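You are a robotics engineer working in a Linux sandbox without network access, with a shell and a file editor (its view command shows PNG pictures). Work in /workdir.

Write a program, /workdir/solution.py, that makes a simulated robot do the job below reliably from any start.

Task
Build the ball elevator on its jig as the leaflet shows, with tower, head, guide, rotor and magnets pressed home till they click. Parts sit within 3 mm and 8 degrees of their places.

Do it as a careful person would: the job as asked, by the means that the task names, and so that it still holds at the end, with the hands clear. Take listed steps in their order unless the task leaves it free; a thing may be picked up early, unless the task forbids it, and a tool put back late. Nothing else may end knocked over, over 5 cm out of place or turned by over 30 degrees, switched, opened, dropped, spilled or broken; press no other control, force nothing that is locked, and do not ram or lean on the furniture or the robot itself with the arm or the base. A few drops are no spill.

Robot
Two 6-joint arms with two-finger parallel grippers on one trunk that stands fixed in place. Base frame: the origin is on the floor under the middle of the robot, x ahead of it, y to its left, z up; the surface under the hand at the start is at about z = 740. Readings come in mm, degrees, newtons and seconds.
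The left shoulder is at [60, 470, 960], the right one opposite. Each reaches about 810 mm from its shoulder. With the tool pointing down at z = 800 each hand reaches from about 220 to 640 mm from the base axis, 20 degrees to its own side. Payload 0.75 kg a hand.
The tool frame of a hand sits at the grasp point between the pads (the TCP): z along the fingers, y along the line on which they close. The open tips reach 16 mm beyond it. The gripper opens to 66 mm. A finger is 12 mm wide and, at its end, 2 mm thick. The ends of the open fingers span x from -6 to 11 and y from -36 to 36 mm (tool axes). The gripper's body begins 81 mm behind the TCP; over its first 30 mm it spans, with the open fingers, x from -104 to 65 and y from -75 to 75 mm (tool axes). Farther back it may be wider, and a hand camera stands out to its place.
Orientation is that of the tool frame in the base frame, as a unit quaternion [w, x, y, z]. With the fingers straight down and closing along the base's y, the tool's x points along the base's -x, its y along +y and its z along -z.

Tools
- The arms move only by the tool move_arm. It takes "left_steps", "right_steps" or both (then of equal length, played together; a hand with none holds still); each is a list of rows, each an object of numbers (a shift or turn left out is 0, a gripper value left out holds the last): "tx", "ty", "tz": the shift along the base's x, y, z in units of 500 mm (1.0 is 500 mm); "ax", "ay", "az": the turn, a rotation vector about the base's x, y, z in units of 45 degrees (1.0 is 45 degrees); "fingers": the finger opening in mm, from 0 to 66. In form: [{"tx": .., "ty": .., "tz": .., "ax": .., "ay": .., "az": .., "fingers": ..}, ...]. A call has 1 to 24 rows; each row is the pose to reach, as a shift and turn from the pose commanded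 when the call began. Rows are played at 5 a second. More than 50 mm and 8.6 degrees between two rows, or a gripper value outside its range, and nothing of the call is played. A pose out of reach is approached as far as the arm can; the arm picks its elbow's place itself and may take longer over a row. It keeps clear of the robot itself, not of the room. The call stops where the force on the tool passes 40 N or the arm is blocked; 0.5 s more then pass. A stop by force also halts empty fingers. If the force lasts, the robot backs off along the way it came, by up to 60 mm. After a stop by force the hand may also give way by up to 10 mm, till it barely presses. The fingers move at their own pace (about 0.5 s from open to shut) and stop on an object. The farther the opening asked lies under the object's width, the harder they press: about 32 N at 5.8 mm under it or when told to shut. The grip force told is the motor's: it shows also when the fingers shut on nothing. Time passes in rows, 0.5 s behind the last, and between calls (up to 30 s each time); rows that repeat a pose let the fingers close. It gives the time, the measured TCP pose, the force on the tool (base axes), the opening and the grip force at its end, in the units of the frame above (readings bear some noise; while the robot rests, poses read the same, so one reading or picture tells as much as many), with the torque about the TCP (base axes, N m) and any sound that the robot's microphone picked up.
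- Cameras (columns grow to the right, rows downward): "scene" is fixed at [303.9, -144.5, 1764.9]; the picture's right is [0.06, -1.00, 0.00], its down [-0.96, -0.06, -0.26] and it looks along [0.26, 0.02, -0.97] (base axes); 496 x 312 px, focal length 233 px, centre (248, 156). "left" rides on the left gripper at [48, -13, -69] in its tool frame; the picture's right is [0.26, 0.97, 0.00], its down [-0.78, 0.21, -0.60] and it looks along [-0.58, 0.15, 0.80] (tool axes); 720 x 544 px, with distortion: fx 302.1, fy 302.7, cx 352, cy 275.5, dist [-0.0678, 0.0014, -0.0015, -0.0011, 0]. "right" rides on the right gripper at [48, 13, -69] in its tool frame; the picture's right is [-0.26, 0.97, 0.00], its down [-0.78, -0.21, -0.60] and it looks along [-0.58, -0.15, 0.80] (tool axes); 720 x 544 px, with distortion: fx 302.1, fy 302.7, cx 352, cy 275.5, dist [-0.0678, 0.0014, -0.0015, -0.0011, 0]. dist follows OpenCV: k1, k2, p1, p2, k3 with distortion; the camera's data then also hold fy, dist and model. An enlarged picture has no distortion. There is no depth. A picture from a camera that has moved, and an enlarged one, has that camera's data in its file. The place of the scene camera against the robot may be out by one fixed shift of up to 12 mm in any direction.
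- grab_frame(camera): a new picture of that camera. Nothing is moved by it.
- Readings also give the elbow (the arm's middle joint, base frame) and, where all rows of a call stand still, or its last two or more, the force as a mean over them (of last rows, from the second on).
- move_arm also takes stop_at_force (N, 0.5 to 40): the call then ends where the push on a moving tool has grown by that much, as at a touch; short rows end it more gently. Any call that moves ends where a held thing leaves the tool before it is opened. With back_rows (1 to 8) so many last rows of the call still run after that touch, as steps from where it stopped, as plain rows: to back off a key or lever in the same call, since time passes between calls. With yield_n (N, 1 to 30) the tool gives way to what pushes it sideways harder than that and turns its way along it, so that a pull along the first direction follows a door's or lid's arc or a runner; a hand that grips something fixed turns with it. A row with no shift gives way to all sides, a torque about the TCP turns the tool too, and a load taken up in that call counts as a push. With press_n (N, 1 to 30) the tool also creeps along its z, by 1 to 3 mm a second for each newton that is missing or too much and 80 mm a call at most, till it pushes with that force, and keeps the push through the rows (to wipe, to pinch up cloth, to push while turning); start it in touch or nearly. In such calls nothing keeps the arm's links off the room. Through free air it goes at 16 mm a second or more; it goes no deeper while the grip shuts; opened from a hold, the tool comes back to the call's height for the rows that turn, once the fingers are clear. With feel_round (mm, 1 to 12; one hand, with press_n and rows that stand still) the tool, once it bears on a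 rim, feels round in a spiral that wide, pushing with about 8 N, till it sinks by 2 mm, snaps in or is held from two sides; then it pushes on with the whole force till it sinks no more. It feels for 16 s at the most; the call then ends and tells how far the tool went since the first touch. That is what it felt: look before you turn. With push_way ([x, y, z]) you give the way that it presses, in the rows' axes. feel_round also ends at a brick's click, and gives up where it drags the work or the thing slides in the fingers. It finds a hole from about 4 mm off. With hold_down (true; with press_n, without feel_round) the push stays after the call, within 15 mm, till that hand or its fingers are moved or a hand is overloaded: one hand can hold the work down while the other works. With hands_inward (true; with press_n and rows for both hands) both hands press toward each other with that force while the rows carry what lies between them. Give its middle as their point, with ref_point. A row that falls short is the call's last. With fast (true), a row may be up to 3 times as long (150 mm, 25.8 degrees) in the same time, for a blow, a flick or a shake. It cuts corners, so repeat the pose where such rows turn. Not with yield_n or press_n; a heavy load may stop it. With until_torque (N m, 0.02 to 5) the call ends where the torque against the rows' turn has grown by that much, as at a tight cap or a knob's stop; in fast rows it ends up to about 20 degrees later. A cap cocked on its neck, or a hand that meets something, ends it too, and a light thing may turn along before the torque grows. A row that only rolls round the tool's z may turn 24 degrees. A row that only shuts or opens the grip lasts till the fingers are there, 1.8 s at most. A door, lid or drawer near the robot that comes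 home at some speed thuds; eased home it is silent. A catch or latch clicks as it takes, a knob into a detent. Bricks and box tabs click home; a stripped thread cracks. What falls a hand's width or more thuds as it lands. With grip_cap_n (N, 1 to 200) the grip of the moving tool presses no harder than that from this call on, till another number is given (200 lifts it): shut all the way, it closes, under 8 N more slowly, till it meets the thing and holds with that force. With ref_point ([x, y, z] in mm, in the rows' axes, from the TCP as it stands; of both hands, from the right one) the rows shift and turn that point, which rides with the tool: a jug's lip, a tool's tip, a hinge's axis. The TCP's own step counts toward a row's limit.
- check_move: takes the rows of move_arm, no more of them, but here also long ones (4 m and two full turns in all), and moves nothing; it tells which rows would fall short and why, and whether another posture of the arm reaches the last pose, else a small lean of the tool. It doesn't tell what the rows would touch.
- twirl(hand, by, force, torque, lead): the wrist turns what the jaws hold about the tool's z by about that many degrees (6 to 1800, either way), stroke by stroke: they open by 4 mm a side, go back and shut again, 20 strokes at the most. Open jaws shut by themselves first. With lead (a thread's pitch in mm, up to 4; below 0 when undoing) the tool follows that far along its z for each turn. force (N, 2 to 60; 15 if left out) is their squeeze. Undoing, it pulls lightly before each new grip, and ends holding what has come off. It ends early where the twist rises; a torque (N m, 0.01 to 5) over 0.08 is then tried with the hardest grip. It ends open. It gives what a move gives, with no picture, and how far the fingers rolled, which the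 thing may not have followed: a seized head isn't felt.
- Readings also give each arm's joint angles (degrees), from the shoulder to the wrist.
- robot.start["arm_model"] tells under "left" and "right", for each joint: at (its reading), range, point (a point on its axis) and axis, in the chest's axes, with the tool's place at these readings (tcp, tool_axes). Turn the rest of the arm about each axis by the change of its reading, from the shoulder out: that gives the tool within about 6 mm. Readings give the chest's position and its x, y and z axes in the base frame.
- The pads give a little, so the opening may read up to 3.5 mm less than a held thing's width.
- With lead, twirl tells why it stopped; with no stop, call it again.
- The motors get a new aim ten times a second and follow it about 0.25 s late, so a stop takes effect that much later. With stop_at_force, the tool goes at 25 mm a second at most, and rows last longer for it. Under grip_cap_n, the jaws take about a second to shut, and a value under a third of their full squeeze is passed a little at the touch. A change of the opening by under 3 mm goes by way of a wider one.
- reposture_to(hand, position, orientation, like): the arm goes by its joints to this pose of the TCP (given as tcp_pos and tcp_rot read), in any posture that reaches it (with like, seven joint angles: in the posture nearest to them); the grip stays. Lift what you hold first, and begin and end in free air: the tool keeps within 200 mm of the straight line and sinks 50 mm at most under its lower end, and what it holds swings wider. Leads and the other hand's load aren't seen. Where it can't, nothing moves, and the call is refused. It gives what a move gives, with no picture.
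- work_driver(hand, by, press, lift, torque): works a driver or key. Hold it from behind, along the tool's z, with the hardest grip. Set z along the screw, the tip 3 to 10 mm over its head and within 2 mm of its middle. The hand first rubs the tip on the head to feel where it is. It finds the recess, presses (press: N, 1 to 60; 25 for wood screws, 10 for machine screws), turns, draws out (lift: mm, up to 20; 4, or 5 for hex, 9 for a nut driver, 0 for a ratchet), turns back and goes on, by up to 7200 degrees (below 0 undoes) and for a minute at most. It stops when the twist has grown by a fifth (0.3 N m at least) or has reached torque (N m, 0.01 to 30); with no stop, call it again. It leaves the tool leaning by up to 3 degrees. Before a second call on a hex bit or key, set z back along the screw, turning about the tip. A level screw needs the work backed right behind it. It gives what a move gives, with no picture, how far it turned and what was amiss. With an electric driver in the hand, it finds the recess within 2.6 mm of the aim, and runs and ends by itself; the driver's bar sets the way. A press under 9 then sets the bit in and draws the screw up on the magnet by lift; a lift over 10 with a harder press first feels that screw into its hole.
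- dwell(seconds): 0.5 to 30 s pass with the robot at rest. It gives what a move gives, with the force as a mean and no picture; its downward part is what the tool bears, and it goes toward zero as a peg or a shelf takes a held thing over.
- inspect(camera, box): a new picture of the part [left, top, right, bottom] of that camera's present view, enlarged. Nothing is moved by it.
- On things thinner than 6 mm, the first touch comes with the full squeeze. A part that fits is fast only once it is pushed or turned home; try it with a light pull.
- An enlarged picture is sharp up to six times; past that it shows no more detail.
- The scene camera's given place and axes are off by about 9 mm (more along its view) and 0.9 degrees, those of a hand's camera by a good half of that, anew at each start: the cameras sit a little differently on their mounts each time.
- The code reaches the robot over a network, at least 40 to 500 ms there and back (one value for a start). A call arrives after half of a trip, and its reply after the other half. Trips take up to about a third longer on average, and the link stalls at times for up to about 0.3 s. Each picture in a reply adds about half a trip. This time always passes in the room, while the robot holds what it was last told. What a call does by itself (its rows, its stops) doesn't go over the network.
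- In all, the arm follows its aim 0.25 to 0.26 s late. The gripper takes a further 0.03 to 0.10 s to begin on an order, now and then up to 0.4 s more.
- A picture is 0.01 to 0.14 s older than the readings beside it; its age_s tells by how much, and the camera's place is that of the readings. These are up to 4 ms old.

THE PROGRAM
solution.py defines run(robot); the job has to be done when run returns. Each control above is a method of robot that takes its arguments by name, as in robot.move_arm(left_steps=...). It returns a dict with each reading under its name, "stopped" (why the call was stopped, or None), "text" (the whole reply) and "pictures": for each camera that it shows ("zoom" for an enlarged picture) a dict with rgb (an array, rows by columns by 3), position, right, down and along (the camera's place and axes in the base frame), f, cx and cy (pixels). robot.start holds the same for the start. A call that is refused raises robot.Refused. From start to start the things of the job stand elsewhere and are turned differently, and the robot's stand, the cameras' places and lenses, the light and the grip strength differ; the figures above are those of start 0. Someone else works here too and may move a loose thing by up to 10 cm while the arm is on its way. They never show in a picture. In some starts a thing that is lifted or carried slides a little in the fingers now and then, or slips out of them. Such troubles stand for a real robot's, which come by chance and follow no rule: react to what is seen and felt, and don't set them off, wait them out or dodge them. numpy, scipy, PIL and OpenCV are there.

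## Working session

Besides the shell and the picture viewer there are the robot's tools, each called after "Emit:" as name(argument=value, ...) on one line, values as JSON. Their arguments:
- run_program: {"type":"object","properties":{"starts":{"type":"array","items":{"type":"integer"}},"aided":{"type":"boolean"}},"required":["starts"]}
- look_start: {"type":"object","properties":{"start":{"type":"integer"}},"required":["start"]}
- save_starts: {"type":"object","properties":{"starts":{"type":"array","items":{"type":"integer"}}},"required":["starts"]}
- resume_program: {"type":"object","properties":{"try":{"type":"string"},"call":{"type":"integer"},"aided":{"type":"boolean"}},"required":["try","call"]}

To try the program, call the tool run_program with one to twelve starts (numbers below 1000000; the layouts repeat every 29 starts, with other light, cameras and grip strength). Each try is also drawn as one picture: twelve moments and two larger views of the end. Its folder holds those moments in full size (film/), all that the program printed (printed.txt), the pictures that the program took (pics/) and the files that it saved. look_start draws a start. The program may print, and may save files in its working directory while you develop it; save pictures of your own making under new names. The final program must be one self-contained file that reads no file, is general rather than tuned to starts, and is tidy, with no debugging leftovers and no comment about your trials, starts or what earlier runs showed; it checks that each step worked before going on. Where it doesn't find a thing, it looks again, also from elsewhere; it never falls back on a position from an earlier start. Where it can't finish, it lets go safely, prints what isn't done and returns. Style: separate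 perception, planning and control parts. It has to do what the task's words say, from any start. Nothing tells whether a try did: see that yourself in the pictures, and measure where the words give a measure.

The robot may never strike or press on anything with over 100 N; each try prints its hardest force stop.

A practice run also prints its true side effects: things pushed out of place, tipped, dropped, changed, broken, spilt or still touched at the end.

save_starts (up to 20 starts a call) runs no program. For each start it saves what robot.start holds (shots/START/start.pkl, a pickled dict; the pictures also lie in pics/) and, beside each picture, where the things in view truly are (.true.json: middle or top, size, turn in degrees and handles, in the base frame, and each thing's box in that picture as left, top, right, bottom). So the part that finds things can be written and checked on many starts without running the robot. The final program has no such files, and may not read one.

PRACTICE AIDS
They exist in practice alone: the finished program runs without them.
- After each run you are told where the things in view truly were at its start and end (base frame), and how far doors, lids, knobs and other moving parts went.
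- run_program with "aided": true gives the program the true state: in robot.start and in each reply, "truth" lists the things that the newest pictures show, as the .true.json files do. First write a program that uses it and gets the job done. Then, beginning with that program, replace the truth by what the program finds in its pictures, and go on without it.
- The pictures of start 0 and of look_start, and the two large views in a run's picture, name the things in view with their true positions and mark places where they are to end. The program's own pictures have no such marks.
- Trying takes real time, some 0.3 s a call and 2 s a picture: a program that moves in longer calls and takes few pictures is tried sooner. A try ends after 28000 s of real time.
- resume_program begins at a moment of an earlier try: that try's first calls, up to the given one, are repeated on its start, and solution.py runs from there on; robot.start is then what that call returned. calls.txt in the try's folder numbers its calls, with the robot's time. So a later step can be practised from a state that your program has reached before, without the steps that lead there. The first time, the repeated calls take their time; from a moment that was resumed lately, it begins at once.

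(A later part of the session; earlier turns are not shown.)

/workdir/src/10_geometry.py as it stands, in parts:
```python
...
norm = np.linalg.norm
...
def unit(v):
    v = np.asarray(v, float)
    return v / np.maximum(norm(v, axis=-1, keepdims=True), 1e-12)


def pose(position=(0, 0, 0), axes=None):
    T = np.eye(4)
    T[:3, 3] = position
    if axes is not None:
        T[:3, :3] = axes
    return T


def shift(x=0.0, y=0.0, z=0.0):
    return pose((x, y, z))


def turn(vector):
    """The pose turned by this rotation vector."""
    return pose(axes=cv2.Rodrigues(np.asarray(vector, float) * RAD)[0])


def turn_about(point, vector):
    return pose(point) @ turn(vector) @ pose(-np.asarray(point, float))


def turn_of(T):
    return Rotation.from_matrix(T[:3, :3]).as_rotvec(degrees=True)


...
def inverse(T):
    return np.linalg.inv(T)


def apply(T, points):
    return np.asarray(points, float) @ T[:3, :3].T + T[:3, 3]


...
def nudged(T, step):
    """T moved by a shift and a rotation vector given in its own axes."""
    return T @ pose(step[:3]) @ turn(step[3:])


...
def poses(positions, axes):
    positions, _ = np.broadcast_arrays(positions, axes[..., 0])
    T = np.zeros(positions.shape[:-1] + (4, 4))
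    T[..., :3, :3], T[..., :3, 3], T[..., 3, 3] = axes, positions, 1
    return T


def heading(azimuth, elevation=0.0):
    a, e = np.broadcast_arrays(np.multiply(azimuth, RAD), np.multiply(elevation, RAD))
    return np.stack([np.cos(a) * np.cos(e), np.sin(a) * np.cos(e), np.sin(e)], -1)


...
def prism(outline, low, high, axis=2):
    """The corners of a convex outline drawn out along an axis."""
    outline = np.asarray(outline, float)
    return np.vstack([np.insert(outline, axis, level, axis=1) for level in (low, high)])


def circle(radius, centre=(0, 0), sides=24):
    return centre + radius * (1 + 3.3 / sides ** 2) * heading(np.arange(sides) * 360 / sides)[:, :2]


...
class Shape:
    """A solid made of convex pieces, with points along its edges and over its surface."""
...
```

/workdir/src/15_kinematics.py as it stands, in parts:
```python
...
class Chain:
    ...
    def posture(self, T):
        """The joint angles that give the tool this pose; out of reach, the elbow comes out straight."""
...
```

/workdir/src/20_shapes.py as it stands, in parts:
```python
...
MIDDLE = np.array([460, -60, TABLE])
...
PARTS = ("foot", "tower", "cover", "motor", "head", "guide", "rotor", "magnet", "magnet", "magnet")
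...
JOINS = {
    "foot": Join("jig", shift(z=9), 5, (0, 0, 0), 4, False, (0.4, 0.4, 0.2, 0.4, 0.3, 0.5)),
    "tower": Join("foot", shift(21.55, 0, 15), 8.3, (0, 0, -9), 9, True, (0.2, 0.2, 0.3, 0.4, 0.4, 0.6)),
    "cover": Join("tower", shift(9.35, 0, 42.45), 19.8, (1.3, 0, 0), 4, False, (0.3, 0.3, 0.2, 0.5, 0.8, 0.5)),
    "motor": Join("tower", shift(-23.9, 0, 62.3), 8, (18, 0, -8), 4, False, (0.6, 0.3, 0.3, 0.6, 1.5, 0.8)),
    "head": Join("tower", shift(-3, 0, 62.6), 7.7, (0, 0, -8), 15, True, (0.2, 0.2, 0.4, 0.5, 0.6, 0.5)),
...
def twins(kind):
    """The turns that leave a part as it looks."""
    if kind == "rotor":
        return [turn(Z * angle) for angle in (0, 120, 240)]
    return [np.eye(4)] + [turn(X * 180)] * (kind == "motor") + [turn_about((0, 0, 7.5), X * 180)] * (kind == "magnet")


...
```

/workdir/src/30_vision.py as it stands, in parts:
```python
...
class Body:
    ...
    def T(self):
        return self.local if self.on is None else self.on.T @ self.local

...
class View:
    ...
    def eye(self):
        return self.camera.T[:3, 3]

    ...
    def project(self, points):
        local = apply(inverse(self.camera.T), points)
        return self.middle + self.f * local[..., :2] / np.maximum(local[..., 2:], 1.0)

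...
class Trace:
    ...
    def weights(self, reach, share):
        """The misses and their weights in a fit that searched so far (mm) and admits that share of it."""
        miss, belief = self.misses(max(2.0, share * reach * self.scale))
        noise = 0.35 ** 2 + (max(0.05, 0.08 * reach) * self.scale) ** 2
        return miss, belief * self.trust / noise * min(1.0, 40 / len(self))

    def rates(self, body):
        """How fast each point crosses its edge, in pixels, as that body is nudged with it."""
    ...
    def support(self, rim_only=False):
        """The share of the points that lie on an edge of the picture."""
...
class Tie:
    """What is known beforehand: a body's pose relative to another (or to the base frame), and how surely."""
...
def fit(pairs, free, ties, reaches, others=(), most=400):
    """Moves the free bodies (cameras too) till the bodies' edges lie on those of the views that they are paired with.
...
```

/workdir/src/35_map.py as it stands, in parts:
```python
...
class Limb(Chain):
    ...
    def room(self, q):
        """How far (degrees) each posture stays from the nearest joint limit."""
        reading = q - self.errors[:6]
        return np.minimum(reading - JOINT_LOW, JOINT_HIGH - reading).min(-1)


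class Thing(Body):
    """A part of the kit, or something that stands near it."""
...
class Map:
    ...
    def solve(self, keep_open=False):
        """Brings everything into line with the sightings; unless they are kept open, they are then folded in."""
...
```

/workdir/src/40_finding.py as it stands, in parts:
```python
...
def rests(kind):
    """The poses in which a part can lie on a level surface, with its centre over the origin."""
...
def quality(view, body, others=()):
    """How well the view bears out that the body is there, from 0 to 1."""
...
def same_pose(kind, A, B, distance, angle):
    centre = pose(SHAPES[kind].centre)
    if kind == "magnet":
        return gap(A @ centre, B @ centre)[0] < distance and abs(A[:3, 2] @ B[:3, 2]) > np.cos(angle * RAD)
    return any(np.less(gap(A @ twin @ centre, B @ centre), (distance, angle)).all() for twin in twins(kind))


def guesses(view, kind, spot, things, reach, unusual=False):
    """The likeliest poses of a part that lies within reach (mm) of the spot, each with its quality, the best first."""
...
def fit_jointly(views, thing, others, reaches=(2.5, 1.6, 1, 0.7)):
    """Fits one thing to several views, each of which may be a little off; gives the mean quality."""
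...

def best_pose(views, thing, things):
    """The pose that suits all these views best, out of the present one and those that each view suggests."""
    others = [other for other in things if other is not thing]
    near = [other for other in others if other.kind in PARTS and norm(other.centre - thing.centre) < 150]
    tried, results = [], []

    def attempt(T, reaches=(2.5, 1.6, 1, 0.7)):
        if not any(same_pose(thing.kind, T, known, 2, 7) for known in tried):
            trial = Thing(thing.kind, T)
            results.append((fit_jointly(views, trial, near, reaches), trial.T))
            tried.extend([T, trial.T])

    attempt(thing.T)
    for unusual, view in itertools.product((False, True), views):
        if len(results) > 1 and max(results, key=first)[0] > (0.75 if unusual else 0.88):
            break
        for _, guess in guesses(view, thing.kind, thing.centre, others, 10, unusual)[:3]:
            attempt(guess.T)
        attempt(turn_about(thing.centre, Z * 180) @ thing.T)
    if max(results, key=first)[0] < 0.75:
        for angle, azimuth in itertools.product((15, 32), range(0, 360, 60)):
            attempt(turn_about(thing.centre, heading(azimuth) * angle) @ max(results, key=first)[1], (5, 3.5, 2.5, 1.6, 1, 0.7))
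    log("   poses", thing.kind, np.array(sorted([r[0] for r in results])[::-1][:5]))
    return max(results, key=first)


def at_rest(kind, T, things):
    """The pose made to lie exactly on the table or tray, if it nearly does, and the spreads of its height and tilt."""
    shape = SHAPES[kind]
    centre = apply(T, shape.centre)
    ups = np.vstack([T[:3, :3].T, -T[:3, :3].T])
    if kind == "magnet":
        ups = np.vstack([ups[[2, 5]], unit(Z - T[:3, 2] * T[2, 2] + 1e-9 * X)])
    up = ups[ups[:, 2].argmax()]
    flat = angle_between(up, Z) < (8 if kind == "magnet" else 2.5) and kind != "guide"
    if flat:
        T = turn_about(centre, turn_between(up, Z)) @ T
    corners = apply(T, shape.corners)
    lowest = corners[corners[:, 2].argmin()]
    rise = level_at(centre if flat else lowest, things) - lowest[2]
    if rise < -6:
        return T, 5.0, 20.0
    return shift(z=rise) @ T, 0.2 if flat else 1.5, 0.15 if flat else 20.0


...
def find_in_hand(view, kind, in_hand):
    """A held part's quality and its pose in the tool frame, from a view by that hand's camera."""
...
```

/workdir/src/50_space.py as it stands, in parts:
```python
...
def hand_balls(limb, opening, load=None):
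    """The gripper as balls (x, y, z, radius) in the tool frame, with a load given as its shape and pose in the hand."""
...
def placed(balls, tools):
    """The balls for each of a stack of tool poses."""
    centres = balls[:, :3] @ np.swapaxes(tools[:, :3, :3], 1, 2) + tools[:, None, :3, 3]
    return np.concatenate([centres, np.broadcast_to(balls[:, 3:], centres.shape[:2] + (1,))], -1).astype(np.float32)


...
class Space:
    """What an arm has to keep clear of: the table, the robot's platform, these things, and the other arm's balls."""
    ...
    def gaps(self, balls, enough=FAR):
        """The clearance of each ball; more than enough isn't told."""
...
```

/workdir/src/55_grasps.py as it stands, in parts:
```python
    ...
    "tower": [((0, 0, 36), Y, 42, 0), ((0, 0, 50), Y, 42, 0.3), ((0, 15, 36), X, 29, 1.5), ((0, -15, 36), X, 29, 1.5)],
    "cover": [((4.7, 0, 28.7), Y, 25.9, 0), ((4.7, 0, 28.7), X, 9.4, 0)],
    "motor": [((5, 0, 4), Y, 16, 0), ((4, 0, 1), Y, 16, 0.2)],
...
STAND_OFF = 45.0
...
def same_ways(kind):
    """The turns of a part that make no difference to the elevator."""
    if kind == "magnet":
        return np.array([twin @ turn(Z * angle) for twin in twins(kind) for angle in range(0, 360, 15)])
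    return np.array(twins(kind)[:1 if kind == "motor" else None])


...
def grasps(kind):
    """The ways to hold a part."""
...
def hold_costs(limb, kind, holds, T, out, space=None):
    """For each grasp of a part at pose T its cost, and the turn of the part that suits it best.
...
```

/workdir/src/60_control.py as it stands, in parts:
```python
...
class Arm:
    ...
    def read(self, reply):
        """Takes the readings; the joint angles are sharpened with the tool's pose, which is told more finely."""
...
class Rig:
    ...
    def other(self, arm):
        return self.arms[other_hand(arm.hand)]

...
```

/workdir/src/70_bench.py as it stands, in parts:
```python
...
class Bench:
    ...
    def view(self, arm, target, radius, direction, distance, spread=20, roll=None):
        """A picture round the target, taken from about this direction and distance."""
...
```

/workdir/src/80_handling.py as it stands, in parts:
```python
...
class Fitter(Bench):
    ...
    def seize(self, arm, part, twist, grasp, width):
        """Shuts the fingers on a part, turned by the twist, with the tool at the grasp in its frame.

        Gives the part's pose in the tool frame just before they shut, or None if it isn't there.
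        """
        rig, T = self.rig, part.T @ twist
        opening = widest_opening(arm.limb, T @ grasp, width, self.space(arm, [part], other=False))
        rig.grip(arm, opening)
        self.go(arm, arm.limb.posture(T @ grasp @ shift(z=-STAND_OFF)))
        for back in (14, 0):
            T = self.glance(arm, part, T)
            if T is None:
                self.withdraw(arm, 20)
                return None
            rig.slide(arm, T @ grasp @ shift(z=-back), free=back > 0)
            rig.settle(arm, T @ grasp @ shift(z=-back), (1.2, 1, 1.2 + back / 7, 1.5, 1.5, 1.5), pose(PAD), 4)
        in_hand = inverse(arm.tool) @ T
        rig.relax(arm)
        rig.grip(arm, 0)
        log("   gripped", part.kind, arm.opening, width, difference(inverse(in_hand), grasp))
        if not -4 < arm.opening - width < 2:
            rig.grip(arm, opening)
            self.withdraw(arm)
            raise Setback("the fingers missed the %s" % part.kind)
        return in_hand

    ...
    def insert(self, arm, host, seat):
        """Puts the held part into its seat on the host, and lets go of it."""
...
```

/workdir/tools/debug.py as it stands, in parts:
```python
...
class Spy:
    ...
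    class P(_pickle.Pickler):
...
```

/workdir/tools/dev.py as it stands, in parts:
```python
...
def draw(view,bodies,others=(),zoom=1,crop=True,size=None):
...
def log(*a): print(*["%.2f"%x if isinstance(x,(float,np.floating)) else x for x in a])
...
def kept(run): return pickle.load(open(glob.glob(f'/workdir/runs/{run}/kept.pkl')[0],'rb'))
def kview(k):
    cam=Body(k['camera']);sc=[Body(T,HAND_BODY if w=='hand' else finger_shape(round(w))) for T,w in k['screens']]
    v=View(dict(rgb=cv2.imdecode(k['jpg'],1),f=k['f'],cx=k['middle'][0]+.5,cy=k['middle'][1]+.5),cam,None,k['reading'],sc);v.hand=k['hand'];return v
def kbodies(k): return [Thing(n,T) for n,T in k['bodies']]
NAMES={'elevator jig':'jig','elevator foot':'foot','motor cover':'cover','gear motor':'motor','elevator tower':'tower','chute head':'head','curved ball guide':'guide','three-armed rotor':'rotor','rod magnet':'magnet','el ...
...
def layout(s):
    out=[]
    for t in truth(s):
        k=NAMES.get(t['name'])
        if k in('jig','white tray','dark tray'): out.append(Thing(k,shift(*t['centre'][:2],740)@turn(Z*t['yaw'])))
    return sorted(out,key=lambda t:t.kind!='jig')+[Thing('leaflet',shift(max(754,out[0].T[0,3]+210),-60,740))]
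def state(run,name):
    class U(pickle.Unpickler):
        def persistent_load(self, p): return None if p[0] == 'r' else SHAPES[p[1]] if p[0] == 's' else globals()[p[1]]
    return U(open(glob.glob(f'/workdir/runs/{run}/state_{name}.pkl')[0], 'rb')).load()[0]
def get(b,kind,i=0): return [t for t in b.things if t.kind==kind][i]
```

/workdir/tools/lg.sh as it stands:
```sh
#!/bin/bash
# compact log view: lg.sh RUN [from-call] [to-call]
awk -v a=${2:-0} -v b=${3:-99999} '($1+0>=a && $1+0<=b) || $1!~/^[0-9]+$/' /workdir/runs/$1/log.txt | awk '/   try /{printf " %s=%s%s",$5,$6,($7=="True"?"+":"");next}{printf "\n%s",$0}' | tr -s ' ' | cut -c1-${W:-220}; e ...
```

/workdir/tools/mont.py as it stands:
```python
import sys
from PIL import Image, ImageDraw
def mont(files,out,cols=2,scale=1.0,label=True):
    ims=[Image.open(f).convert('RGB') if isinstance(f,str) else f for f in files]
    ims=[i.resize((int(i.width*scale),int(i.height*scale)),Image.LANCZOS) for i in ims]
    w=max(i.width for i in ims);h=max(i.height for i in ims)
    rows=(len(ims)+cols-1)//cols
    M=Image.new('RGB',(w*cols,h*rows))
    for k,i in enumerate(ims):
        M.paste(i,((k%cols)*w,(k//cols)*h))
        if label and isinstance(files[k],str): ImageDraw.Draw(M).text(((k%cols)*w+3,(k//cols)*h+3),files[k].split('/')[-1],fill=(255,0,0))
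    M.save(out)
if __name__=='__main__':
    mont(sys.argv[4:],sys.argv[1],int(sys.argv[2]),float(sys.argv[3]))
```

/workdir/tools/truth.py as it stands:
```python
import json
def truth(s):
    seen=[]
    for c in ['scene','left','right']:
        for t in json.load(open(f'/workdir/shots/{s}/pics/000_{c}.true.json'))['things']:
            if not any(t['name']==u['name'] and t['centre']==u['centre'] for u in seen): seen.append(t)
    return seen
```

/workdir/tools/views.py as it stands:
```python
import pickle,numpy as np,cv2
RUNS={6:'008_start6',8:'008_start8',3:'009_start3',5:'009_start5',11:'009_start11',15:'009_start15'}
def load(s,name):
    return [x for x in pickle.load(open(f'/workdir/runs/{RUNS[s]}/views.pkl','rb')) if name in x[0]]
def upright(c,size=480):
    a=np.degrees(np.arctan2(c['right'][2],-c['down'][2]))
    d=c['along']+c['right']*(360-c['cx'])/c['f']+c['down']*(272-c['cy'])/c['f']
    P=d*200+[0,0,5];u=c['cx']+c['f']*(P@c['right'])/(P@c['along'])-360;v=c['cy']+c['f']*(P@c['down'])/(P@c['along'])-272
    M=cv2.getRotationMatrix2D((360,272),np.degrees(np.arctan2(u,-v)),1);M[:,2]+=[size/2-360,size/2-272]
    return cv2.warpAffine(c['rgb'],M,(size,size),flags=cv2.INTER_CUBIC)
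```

```bash
cd /workdir && export OMP_NUM_THREADS=1; cat > tmp/t.py <<'E'
exec(open('/workdir/tools/dev.py').read())
def shape(p): return Shape([np.vstack([prism(circle(p[0]), p[2], p[3]-p[2]), prism(circle(p[1]), 0, p[3])])], "plain", 0.5)
ims=[]
for run in('026_start16','026_start2','026_start5'):
    ks=[k for k in kept(run)['kept'] if k['tag']=='pin' and k['bodies'][0][0]=='magnet']
    for i in range(0,len(ks),3):
        V=[kview(k) for k in ks[i:i+3]];R=kbodies(ks[i])[0];p=np.array([5,4.15,.85,15.]);cams=[v.camera for v in V]
        if R.T[2,2]<0: R.local=R.T@twins('magnet')[1]
        ties=[Tie(c,(.2,.05)) for c in cams]+[Tie(R,(2,2,2,2,2,.01))]
        for it in range(4):
            R.shape=shape(p);tr,_=fit([(v,R) for v in V],[R]+cams,ties,(.6,.4),[],600);H=np.diag([4.]*4+[1]*3+[.3,.3,100]+[25,25,25,400,400,400]*3);g=np.zeros(28)
            for j,t in enumerate(tr):
                m,w=t.weights(.4,.8);P=t.points;r0=norm(P[:,:2],axis=1);rad=unit(P*(1,1,0));out=r0>4.7
                mv=[rad*out[:,None],rad*~out[:,None],Z*(out*np.where(P[:,2]>7,-1,1))[:,None],Z*(P[:,2]>7)[:,None]]
                f=lambda Q:(t.view.project(apply(R.T,Q))*t.normals).sum(1)
                J=np.zeros((len(t),28));J[:,:10]=np.c_[np.array([(f(P+.01*q)-f(P))/.01 for q in mv]).T,t.rates(R)];J[:,10+6*j:16+6*j]=-t.rates(cams[j]);H+=J.T*w@J;g+=J.T*w@m
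            st=np.linalg.solve(H,g);p=p+st[:4];R.local=nudged(R.local,st[4:10])
        print(run,p,np.round([t.support() for t in tr],2),'top z',apply(R.T,(0,0,p[3]))[2].round(2),R.T[:3,2])
    ims.append(draw(V[1],[R],size=400,zoom=2))
K=[k for k in kept('034_start16')['kept'] if k['call'] in(682,684,690,727,673) and k['tag']!='pin']
ims+=[draw(kview(k),kbodies(k)[-1:],kbodies(k),size=400,zoom=2) for k in K[1:5]+K[-1:]]
mont(ims,'/workdir/tmp/a.png',4)
E
python3 tmp/t.py
```

```text
026_start16 [ 5.04  4.34  0.79 15.35] [0.8  0.45 0.91] top z 757.95 [-0.01 -0.    1.  ]
026_start16 [ 5.02  4.32  0.72 15.1 ] [0.88 0.43 0.82] top z 756.31 [-0.01  0.    1.  ]
026_start16 [ 5.    4.3   0.76 15.48] [0.86 0.33 0.34] top z 755.79 [-0.02  0.    1.  ]
026_start2 [ 5.    4.3   0.67 15.65] [0.85 0.42 0.38] top z 757.36 [-0. -0.  1.]
026_start2 [ 5.01  4.3   0.73 15.11] [0.8  0.41 0.84] top z 755.98 [ 0. -0.  1.]
026_start2 [ 5.03  4.33  0.73 15.03] [0.91 0.98 0.84] top z 755.43 [-0.    0.01  1.  ]
026_start5 [ 5.05  4.35  0.74 15.25] [0.96 0.49 0.94] top z 758.09 [-0.  0.  1.]
026_start5 [ 5.02  4.3   0.65 15.17] [0.85 0.47 0.44] top z 755.82 [-0.01  0.    1.  ]
026_start5 [ 5.02  4.32  0.75 15.12] [0.85 0.95 0.81] top z 754.98 [-0.  0.  1.]
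```

View /workdir/tmp/a.png

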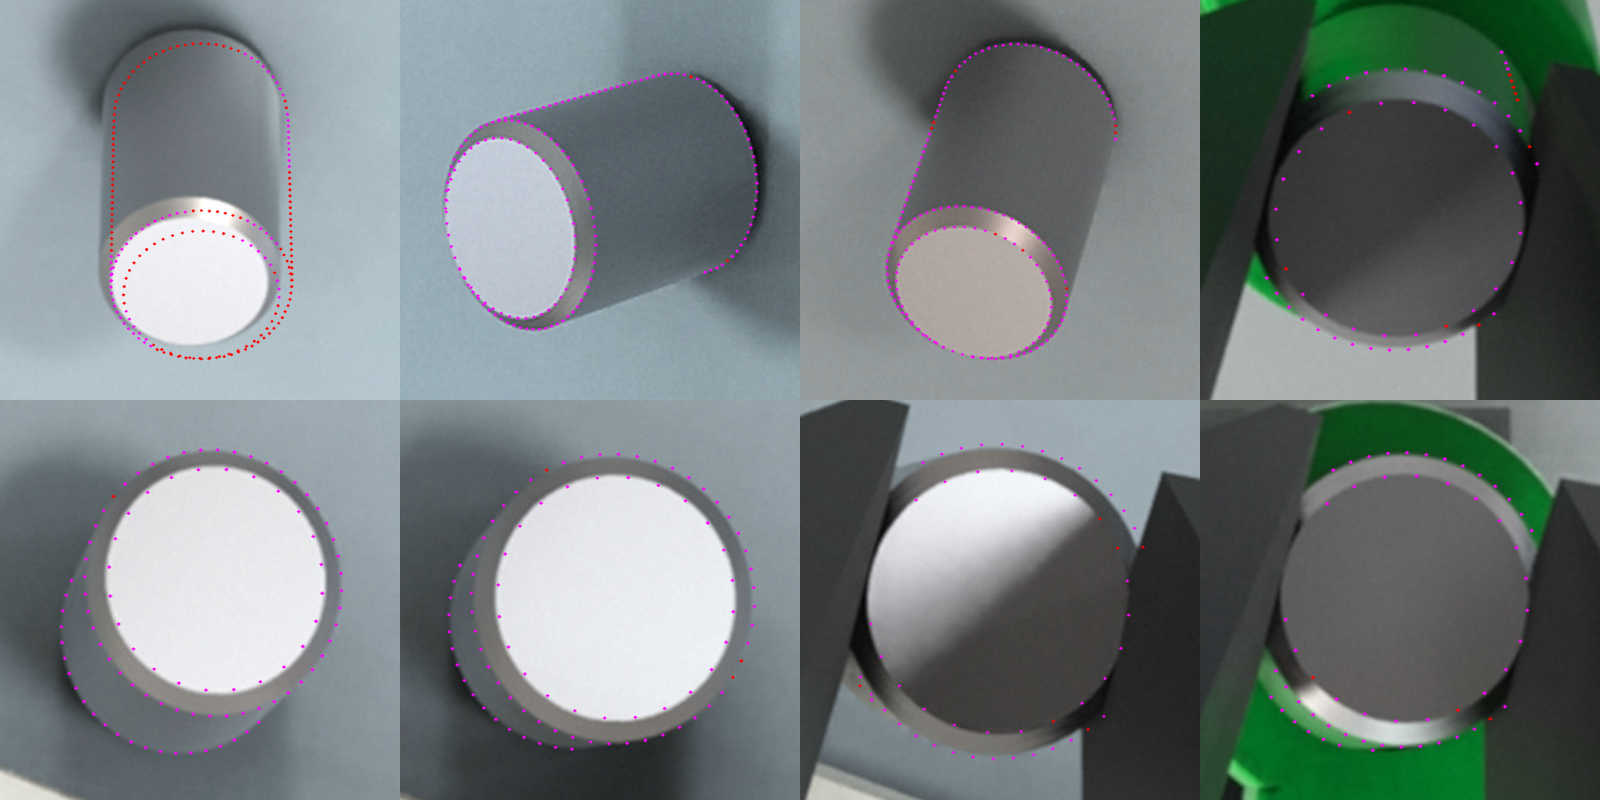

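```bash
cd /workdir && export OMP_NUM_THREADS=1
cat > tmp/e.py <<'E'
import sys;sys.path.insert(0,'/workdir/tools');from ed import ed
ed('20','prism(circle(5), 0.85, 14.15), prism(circle(4.15), 0, 15)','prism(circle(5), 0.7, 14.3), prism(circle(4.3), 0, 15)')
ed('40','def find_in_hand(view, kind, in_hand):','def find_in_hand(view, kind, in_hand, others):',
'(2.5, 1.6, 1, 0.6), most=150)','(2.5, 1.6, 1, 0.6), others, 150)','quality(view, part) - 0.02','quality(view, part, others) - 0.02',
'''    twist = 4.0 if part.kind in ("rotor", "magnet") else 1.5
''','''    twist = 4.0 if part.kind == "rotor" else 0.5 if part.kind == "magnet" else 1.5
''')
E
python3 tmp/e.py; tools/lg.sh 026_start5 85 105; cat > tmp/t.py <<'E'
exec(open('/workdir/tools/dev.py').read())
b=state('026_start5','survey');K=[k for k in kept('026_start5')['kept'] if k['call']==99 and k['tag']=='pin']
V=[kview(k) for k in K];t=kbodies(K[0])[0];ims=[draw(v,[t],size=420) for v in V];print(t.T)
for ax in(Z,X,Y):
    f=Thing('tower',t.T@turn_about(t.shape.centre,ax*180));print(fit_jointly(V,f,[]),[round(quality(v,f),2) for v in V])
    if ax is Z: ims+=[draw(v,[f],size=420) for v in V]
print([round(quality(v,t),2) for v in V])
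mont(ims,'/workdir/tmp/a.png',3)
E
python3 tmp/t.py
```

```text
 90 182 14 poses rotor [0.91 0.02 0. 0. ]
 90 182 14 pinpoint rotor 0.91 [0.2, 0.15] [324.24 180.71 744. ] rise 2.34
 90 182 14 clue [ 242. -300. 752.] 0.83 foot=0.23+ tower=0.68+ head=0.32+ magnet=0.31+
 99 197 19 poses tower [0.7 0.46 0.36 0.35 0.32]
 99 197 19 pinpoint tower 0.70 [0.2, 0.15] [ 234.97 -324.04 749.3 ] rise -1.21
 99 197 19 clue [342. 356. 752.] 0.79 foot=0.16 cover=0.17 head=0.18+ guide=0.92 magnet=0.29+
 File "solution.py", line 2396, in run
 b.bring(kind); save(b, kind)
 ~~~~~~~^^^^^^
 File "solution.py", line 2345, in bring
 return self.insert(arm, host, inverse(host.T) @ goal)
 ~~~~~~~~~~~^^^^^^^^^^^^^^^^^^^^^^^^^^^^^^^^^^^
 File "solution.py", line 2315, in insert
 self.line_up(arm, host, observed)
 ~~~~~~~~~~~~^^^^^^^^^^^^^^^^^^^^^
 File "solution.py", line 2276, in line_up
 raise Setback("the elevator isn't where it was")
<run_path>.Setback: the elevator isn't where it was

[[  -0.22   -0.98   -0.    234.99]
 [   0.98   -0.22    0.   -324.06]
 [  -0.     -0.      1.    750.51]
 [   0.      0.      0.      1.  ]]
0.8393228046088739 [0.74, 0.43, 0.73]
0.36854580729832986 [0.47, 0.14, 0.4]
0.36054563028681336 [0.4, 0.13, 0.37]
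[0.57, 0.38, 0.67]
```

View /workdir/tmp/a.png

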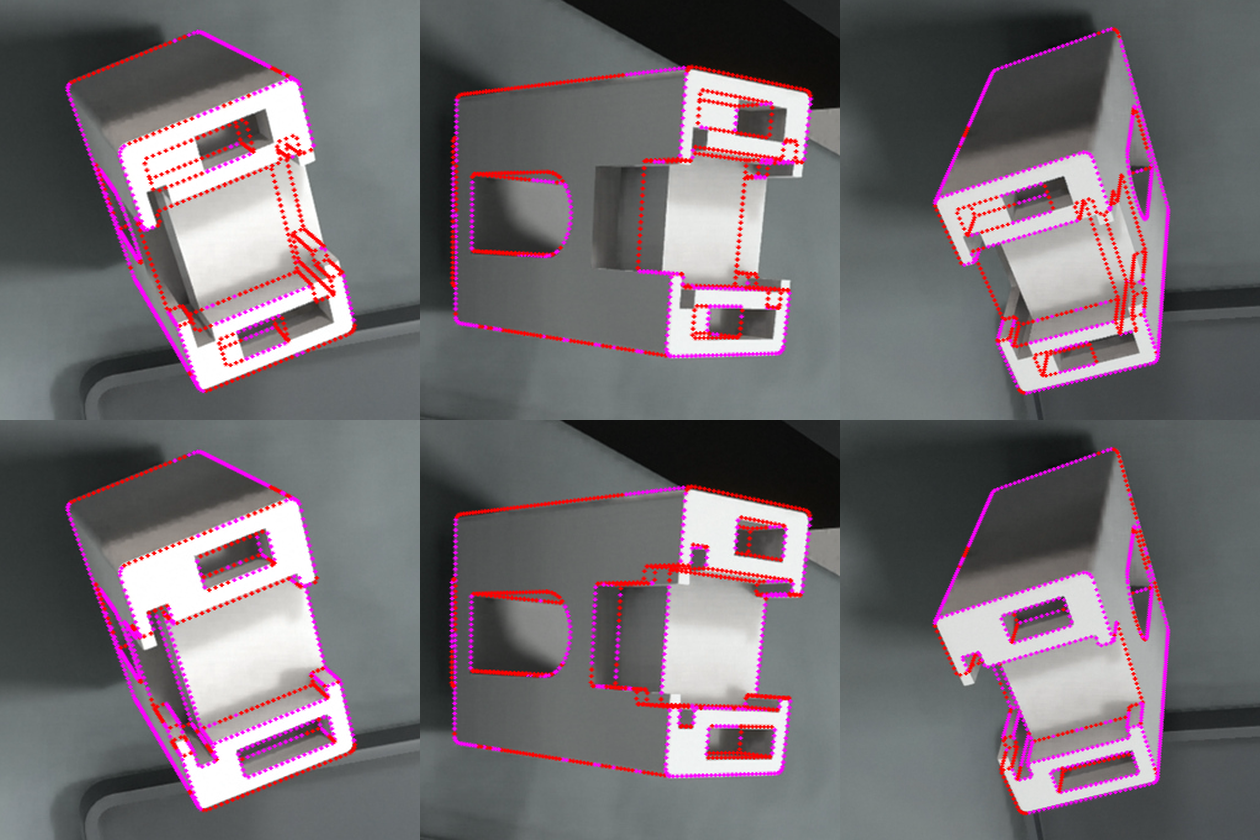

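```bash
cd /workdir && export OMP_NUM_THREADS=1; cat > tmp/e.py <<'E'
import sys;sys.path.insert(0,'/workdir/tools');from ed import ed
ed('40','''        attempt(turn_about(thing.centre, Z * 180) @ thing.T)
    if max(''','''        tried.clear()
        attempt(turn_about(apply(max(results, key=first)[1], thing.shape.centre), Z * 180) @ max(results, key=first)[1])
    if max(''')
ed('40',('def best_pose','def at_rest'),'''def best_pose(views, thing, things):
    """The pose that suits all these views best, out of the present one and those that each view suggests."""
    others = [other for other in things if other is not thing]
    near = [other for other in others if other.kind in PARTS and norm(other.centre - thing.centre) < 150]
    results, middle = [], thing.shape.centre

    def best():
        return max(results, key=first)

    def attempt(T, reaches=(3.5, 2.5, 1.6, 1, 0.7)):
        if not results or not same_pose(thing.kind, T, best()[1], 2, 7):
            trial = Thing(thing.kind, T)
            results.append((fit_jointly(views, trial, near, reaches), trial.T))

    attempt(thing.T)
    for unusual, view in itertools.product((False, True), views):
        if len(results) > 1 and best()[0] > (0.75 if unusual else 0.88):
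            break
        for _, guess in guesses(view, thing.kind, thing.centre, others, 10, unusual)[:3]:
            attempt(guess.T)
        for axis in np.eye(3):
            attempt(best()[1] @ turn_about(middle, axis * 180))
    if best()[0] < 0.75:
        for angle, azimuth in itertools.product((15, 32), range(0, 360, 60)):
            attempt(turn_about(thing.centre, heading(azimuth) * angle) @ best()[1], (5, 3.5, 2.5, 1.6, 1, 0.7))
    log("   poses", thing.kind, np.array(sorted([r[0] for r in results])[::-1][:5]))
    return best()


''')
ed('55',('    "cover": [((4.7','STAND_OFF'),'''    "cover": [((4.7, 0, 28.7), Y, 25.9, 0), ((4.7, 0, 28.7), X, 9.4, 0), ((2, 0, 17), Z, 34, 5)],
    "motor": [((5, 0, 4), Y, 16, 0), ((4, 0, 1), Y, 16, 0.2), ((21, 0, 0), Y, 20, 3), ((19, 0, 0), Z, 16, 3),
              ((11.5, 0, 0), X, 43.6, 6)],
    "head": [((-3, 4, 51.5), Y, 40.15, 0), ((-3.2, 8, 50.5), X, 36.5, 0.8), ((0, 0, 6), Y, 42, 3)],
    "guide": [((-1, -0.8, 7), Y, 13.3, 0), ((-20, -5.5, 6.6), Z, 13.2, 2), ((-24.2, -13.3, 6.6), Z, 13.2, 2.5),
              ((-24.6, -14.5, 6.6), heading(-24), 8.4, 4), ((-10.6, -10.5, 6.6), heading(38), 52.5, 7)],
    "rotor": [((0, 0, 17), heading(angle), 15.7, 0) for angle in (0, 30)] + [((24, 0, 4.8), Y, 9.7, 4)],
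    "magnet": [((0, 0, 11), Y, 10, 0), ((0, 0, 7.5), Z, 15, 4)],
}
''')
E
python3 tmp/e.py; cat > tmp/t.py <<'E'
exec(open('/workdir/tools/dev.py').read())
b=state('026_start16','survey');limbs=[a.limb for a in b.arms]
P=[t['centre'] for s in range(19) for t in truth(s) if NAMES.get(t['name']) in PARTS]
d=np.array([min(norm((l.shoulder-p)[:2]) for l in limbs) for p in P]);print(np.percentile(d,[0,5,50,80,90,95,100]),np.min(P,0),np.max(P,0))
for kind in dict.fromkeys(PARTS):
    H=grasps(kind);print(kind,len(H.widths),dict(zip(*[x.tolist() for x in np.unique(H.widths,return_counts=True)])))
    for i,rest in enumerate(rests(kind)[:12]):
        out=[]
        for r in(220,450,620,660,700):
            ok=[np.min(hold_costs(limbs[1],kind,H,pose(limbs[1].shoulder*(1,1,0)+heading(38)*r+740*Z)@turn(Z*yaw)@rest,Z)[0]+H.costs/2) for yaw in range(0,360,15)]
            out.append('%3d'%(100*np.isfinite(ok).mean()))
        if out[1:]!=['100']*4: print('   ',i,rest[2,:3],' '.join(out))
E
time python3 tmp/t.py
```

```text
[226.58 321.63 488.75 600.16 644.7  666.59 700.39] [ 232. -590.  743.] [718. 500. 780.]
foot 59 {13.2: 12, 58.0: 47}
    0 [0. 0. 1.] 100 100 100  91  41
    1 [1. 0. 0.] 100 100  83  66  50
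    2 [-0.  1.  0.]   0   0   0   0   0
    3 [-0. -1.  0.]   0   0   0   0   0
    4 [-1.  0.  0.]  66  66  41  33  25
    5 [-0.  0. -1.] 100 100  33   0   0
tower 132 {29: 50, 42: 82}
    1 [-1.  0.  0.] 100 100  83  58  41
    2 [1. 0. 0.] 100 100  83  58  41
    3 [-0.  1.  0.] 100 100  75  50  33
    4 [-0. -1.  0.] 100 100  75  50  33
    5 [ 0.56  0.83 -0.  ] 100 100 100 100  91
    6 [-0.56 -0.83 -0.  ] 100 100 100 100  91
    7 [ 0.56 -0.83 -0.  ] 100 100 100  95  83
    8 [-0.  0. -1.] 100 100 100 100  83
cover 216 {9.4: 72, 25.9: 72, 34.0: 72}
    0 [-0.96  0.    0.29] 100 100  83  58  33
    1 [-0.  1.  0.] 100 100 100 100  75
    2 [1. 0. 0.] 100 100  66  16   0
    3 [-0. -1.  0.] 100 100 100 100  75
    4 [-0.  0. -1.] 100 100 100 100   0
motor 313 {16.0: 169, 20.0: 72, 43.6: 72}
    0 [0. 0. 1.] 100 100 100 100  79
    1 [0.01 0.95 0.31] 100 100 100 100  75
    2 [ 0.01 -0.95  0.31] 100 100 100 100  75
    3 [ 0.01 -0.99  0.13] 100 100 100 100  75
    4 [0.01 0.99 0.13] 100 100 100 100  75
    5 [-1.  0.  0.] 100 100 100 100  83
head 154 {36.5: 44, 40.15: 57, 42.0: 53}
    1 [0.98 0.   0.21] 100 100  83  66  50
    2 [-1.    0.    0.08] 100 100  83  66  50
    3 [-0.   -1.    0.07] 100 100  70  58  33
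    4 [-0.    0.99 -0.11] 100 100  79  58  33
    5 [-0.  0. -1.] 100 100 100 100  70
guide 272 {8.4: 40, 13.2: 108, 13.3: 52, 52.5: 72}
    0 [0.09 0.24 0.97] 100 100  95  87  70
    1 [0.32 0.   0.95] 100 100 100  87  70
    2 [ 0.48 -0.23  0.84] 100 100 100  91  66
    3 [ 0.55 -0.5   0.67] 100 100 100  95  83
    4 [-0.41  0.71  0.57] 100 100 100 100  91
    6 [-0.97  0.    0.26] 100 100 100  91  79
    7 [-0.5   0.86 -0.  ] 100 100  83  62  41
    8 [ 0.61 -0.79  0.  ] 100 100 100 100  91
    9 [-1.  0.  0.] 100 100  83  66  50
    10 [-0. -1.  0.] 100 100 100  95  75
    11 [-0.  0. -1.] 100 100 100  95  83
rotor 85 {9.7: 35, 15.7: 50}
    1 [-0.5   0.87  0.  ] 100 100 100 100  83
    2 [-0.24  0.41 -0.88] 100 100 100  95  54
magnet 72 {10: 36, 15: 36}
    1 [-1.  0.  0.] 100 100 100 100   8
real	0m13.396s
user	0m13.153s
sys	0m0.212s
```

```bash
cd /workdir && export OMP_NUM_THREADS=1; cat > tmp/e.py <<'E'
import sys;sys.path.insert(0,'/workdir/tools');from ed import ed
ed('55','((38.4, 0, 10.5), X, 13.2, 2)],','((38.4, 0, 10.5), X, 13.2, 2), ((4, 20, 7), Z, 14, 5), ((4, -20, 7), Z, 14, 5)],')
ed('20','''"magnet", "magnet", "magnet")
''','''"magnet", "magnet", "magnet")
LEVEL = ("rotor", "magnet")   # these go in level, while the other hand steadies the elevator
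''')
E
python3 tmp/e.py; cat > src/57_site.py <<'E'


# ======================================================================================================
# Planning: where the jig has to stand for both arms to work on it
# ======================================================================================================

def blueprint(T):
    """The jig at this pose and the parts on it, in the order of building."""
    things = [Thing("jig", T)]
    for kind in PARTS:
        host = next(thing for thing in things if thing.kind == JOINS[kind].host)
        place = sum(thing.kind == kind for thing in things)
        things.append(Thing(kind, turn(Z * 120 * place) @ JOINS[kind].seat, host))
    return things


def clear_grasps(limb, part, others):
    """The tool poses in which a part can be held among these other things, with their costs."""
    holds, space, out = grasps(part.kind), Space(others), part.T[:3, 2]
    found = []
    for twist in same_ways(part.kind)[:24:2] if part.kind == "magnet" else same_ways(part.kind):
        for tool, width, cost in zip(part.T @ twist @ holds.tools, holds.widths, holds.costs):
            if cost < 3 and space.gaps(placed(hand_balls(limb, width + 6), tool[None]), 5).min() > 0.7:
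                found.append((tool, cost / 2 + 0.5 * (1 + tool[2, 2]) + 0.5 * (1 + tool[:3, 2] @ out)))
    return [np.array(column) for column in zip(*found)]


class Site:
    """Judges poses of the jig by how well the arms reach all that has to be done on it."""

    ORIGIN = pose(MIDDLE)

    def __init__(self, limbs):
        self.limbs, things = limbs, blueprint(self.ORIGIN)
        self.steps = [clear_grasps(limbs[0], part, things[:count]) for count, part in enumerate(things) if count]
        self.steadying = clear_grasps(limbs[0], things[2], things[:2] + things[3:])

    def reach(self, places, tools, costs):
        """For each limb and pose of the jig, the cost of the best of these tool poses."""
        stations = (places @ inverse(self.ORIGIN))[:, None, None] @ np.stack([tools, tools @ shift(z=-STAND_OFF)], 1)
        rooms = np.array([limb.room(limb.posture(stations)).min(-1) for limb in self.limbs])
        return np.where(rooms > 1, costs + 12 / (np.abs(rooms) + 1), np.inf).min(-1)

    def costs(self, places):
        steadying = self.reach(places, *self.steadying)[::-1]
        return np.array([(self.reach(places, *step) + (steadying if kind in LEVEL else 0)).min(0) for kind, step in zip(PARTS, self.steps)])
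E
cat > tmp/t.py <<'E'
exec(open('/workdir/tools/dev.py').read())
b=state('026_start16','survey');limbs=[a.limb for a in b.arms]
t0=time.time();S=Site(limbs);print([len(s[1]) for s in S.steps],len(S.steadying[1]),time.time()-t0)
np.set_printoptions(precision=1)
for s in range(19):
    J=layout(s)[0].T;c=S.costs(J[None])[:,0];print(s,J[:2,3],round(turn_of(J)[2]),c,c.sum().round(1))
yaws=range(-180,180,20);print(np.array(yaws))
for x in(280,360,440,520,580):
  for y in(-150,-50,50):
    t0=time.time();print(x,y,' '.join('%4.0f'%c for c in S.costs(np.array([shift(x,y,740)@turn(Z*a) for a in yaws])).sum(0)))
print(time.time()-t0)
E
python3 tmp/t.py
```

```text
[26, 67, 66, 42, 65, 92, 89, 3, 62, 60] 17 2.581352710723877
0 [ 367. -129.] -178 [0.4 0.7 0.3 0.3 0.3 0.3 4.3 inf 2.5 inf] inf
1 [557. -22.] -21 [inf 1.7 1.1 1.1 1.  2.6 inf inf inf inf] inf
2 [424. -82.] 15 [0.5 0.9 0.4 0.4 0.4 0.4 inf inf inf inf] inf
3 [523.   2.] -133 [1.  1.8 0.6 0.7 0.6 0.8 2.9 inf 3.2 inf] inf
4 [329. -53.] 108 [0.4 0.6 0.4 0.3 0.3 0.3 1.9 2.3 2.1 2. ] 10.6
5 [460.  10.] -81 [0.8 0.7 0.6 0.6 0.6 0.6 1.6 1.9 1.6 1.7] 10.6
6 [544.  32.] 2 [2.4 1.4 1.3 1.  0.9 0.9 inf inf inf inf] inf
7 [ 602. -115.] -12 [2.1 1.4 1.3 1.  1.  2.5 inf inf inf inf] inf
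8 [568. -97.] -6 [1.1 1.  0.9 0.8 0.8 0.9 inf inf inf inf] inf
9 [527.  19.] -164 [1.9 0.9 0.6 0.9 0.7 0.7 3.5 inf 2.6 3.7] inf
10 [468. -75.] -153 [0.5 1.  0.4 0.4 0.4 0.4 2.4 inf 2.6 inf] inf
11 [539. -13.] -78 [2.  1.5 0.7 1.1 1.  2.6 4.2 4.8 4.2 4.4] 26.6
12 [610. -78.] -95 [2.6 1.7 0.9 inf 1.4 2.  6.7 inf 6.7 inf] inf
13 [367. -54.] 29 [0.4 0.9 0.4 0.4 0.4 0.4 inf inf inf inf] inf
14 [ 454. -145.] 9 [0.4 0.9 0.4 0.3 0.3 0.3 inf inf inf inf] inf
15 [464.  20.] -100 [0.9 0.7 0.5 0.7 0.6 0.6 1.5 2.1 1.5 1.8] 10.9
16 [475.  -5.] -90 [0.9 0.8 0.6 0.7 0.6 0.7 1.5 2.  1.5 1.7] 11.0
17 [475.  -5.] -90 [0.9 0.8 0.6 0.7 0.6 0.7 1.5 2.  1.5 1.7] 11.0
18 [ 326. -190.] -53 [0.4 0.5 0.3 0.3 0.3 0.3 1.5 1.9 1.7 1.6] 8.8
[-180 -160 -140 -120 -100  -80  -60  -40  -20    0   20   40   60   80  100  120  140  160]
280 -150  inf  inf  inf  inf   15   10    9   10   14  inf  inf  inf  inf   11   12   11   10   13
280 -50  inf  inf   13  inf   11    9    9   10   17  inf  inf   12   11   10   10   15   10  inf
280 50  inf  inf   10   13   10   10   11   12  inf  inf   15   10    9    9   11  inf   13  inf
360 -150  inf  inf  inf  inf   11    9    9    9   12  inf  inf  inf  inf   11    9   10   10  inf
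360 -50  inf  inf  inf   14    9    8    9   10  inf  inf  inf  inf   10    8   10  inf   14  inf
360 50  inf  inf   14  inf   10    8   10  inf  inf  inf  inf   10    9    8   10   15  inf  inf
440 -150  inf  inf  inf  inf  inf   10   10   12  inf  inf  inf  inf  inf  inf   11   12  inf  inf
440 -50  inf  inf  inf  inf   11    9   11  inf  inf  inf  inf  inf  inf   10   10   16  inf  inf
440 50  inf  inf  inf   16   10   10  inf  inf  inf  inf  inf  inf   11    9   11  inf  inf  inf
520 -150  inf  inf  inf  inf  inf  inf  inf  inf  inf  inf  inf  inf  inf  inf  inf  inf  inf  inf
520 -50  inf  inf  inf  inf  inf   15  inf  inf  inf  inf  inf  inf  inf  inf   17  inf  inf  inf
520 50  inf  inf  inf  inf   17  inf  inf  inf  inf  inf  inf  inf  inf   14  inf  inf  inf  inf
580 -150  inf  inf  inf  inf  inf  inf  inf  inf  inf  inf  inf  inf  inf  inf  inf  inf  inf  inf
580 -50  inf  inf  inf  inf  inf  inf  inf  inf  inf  inf  inf  inf  inf  inf  inf  inf  inf  inf
580 50  inf  inf  inf  inf  inf  inf  inf  inf  inf  inf  inf  inf  inf  inf  inf  inf  inf  inf
0.03270244598388672
```

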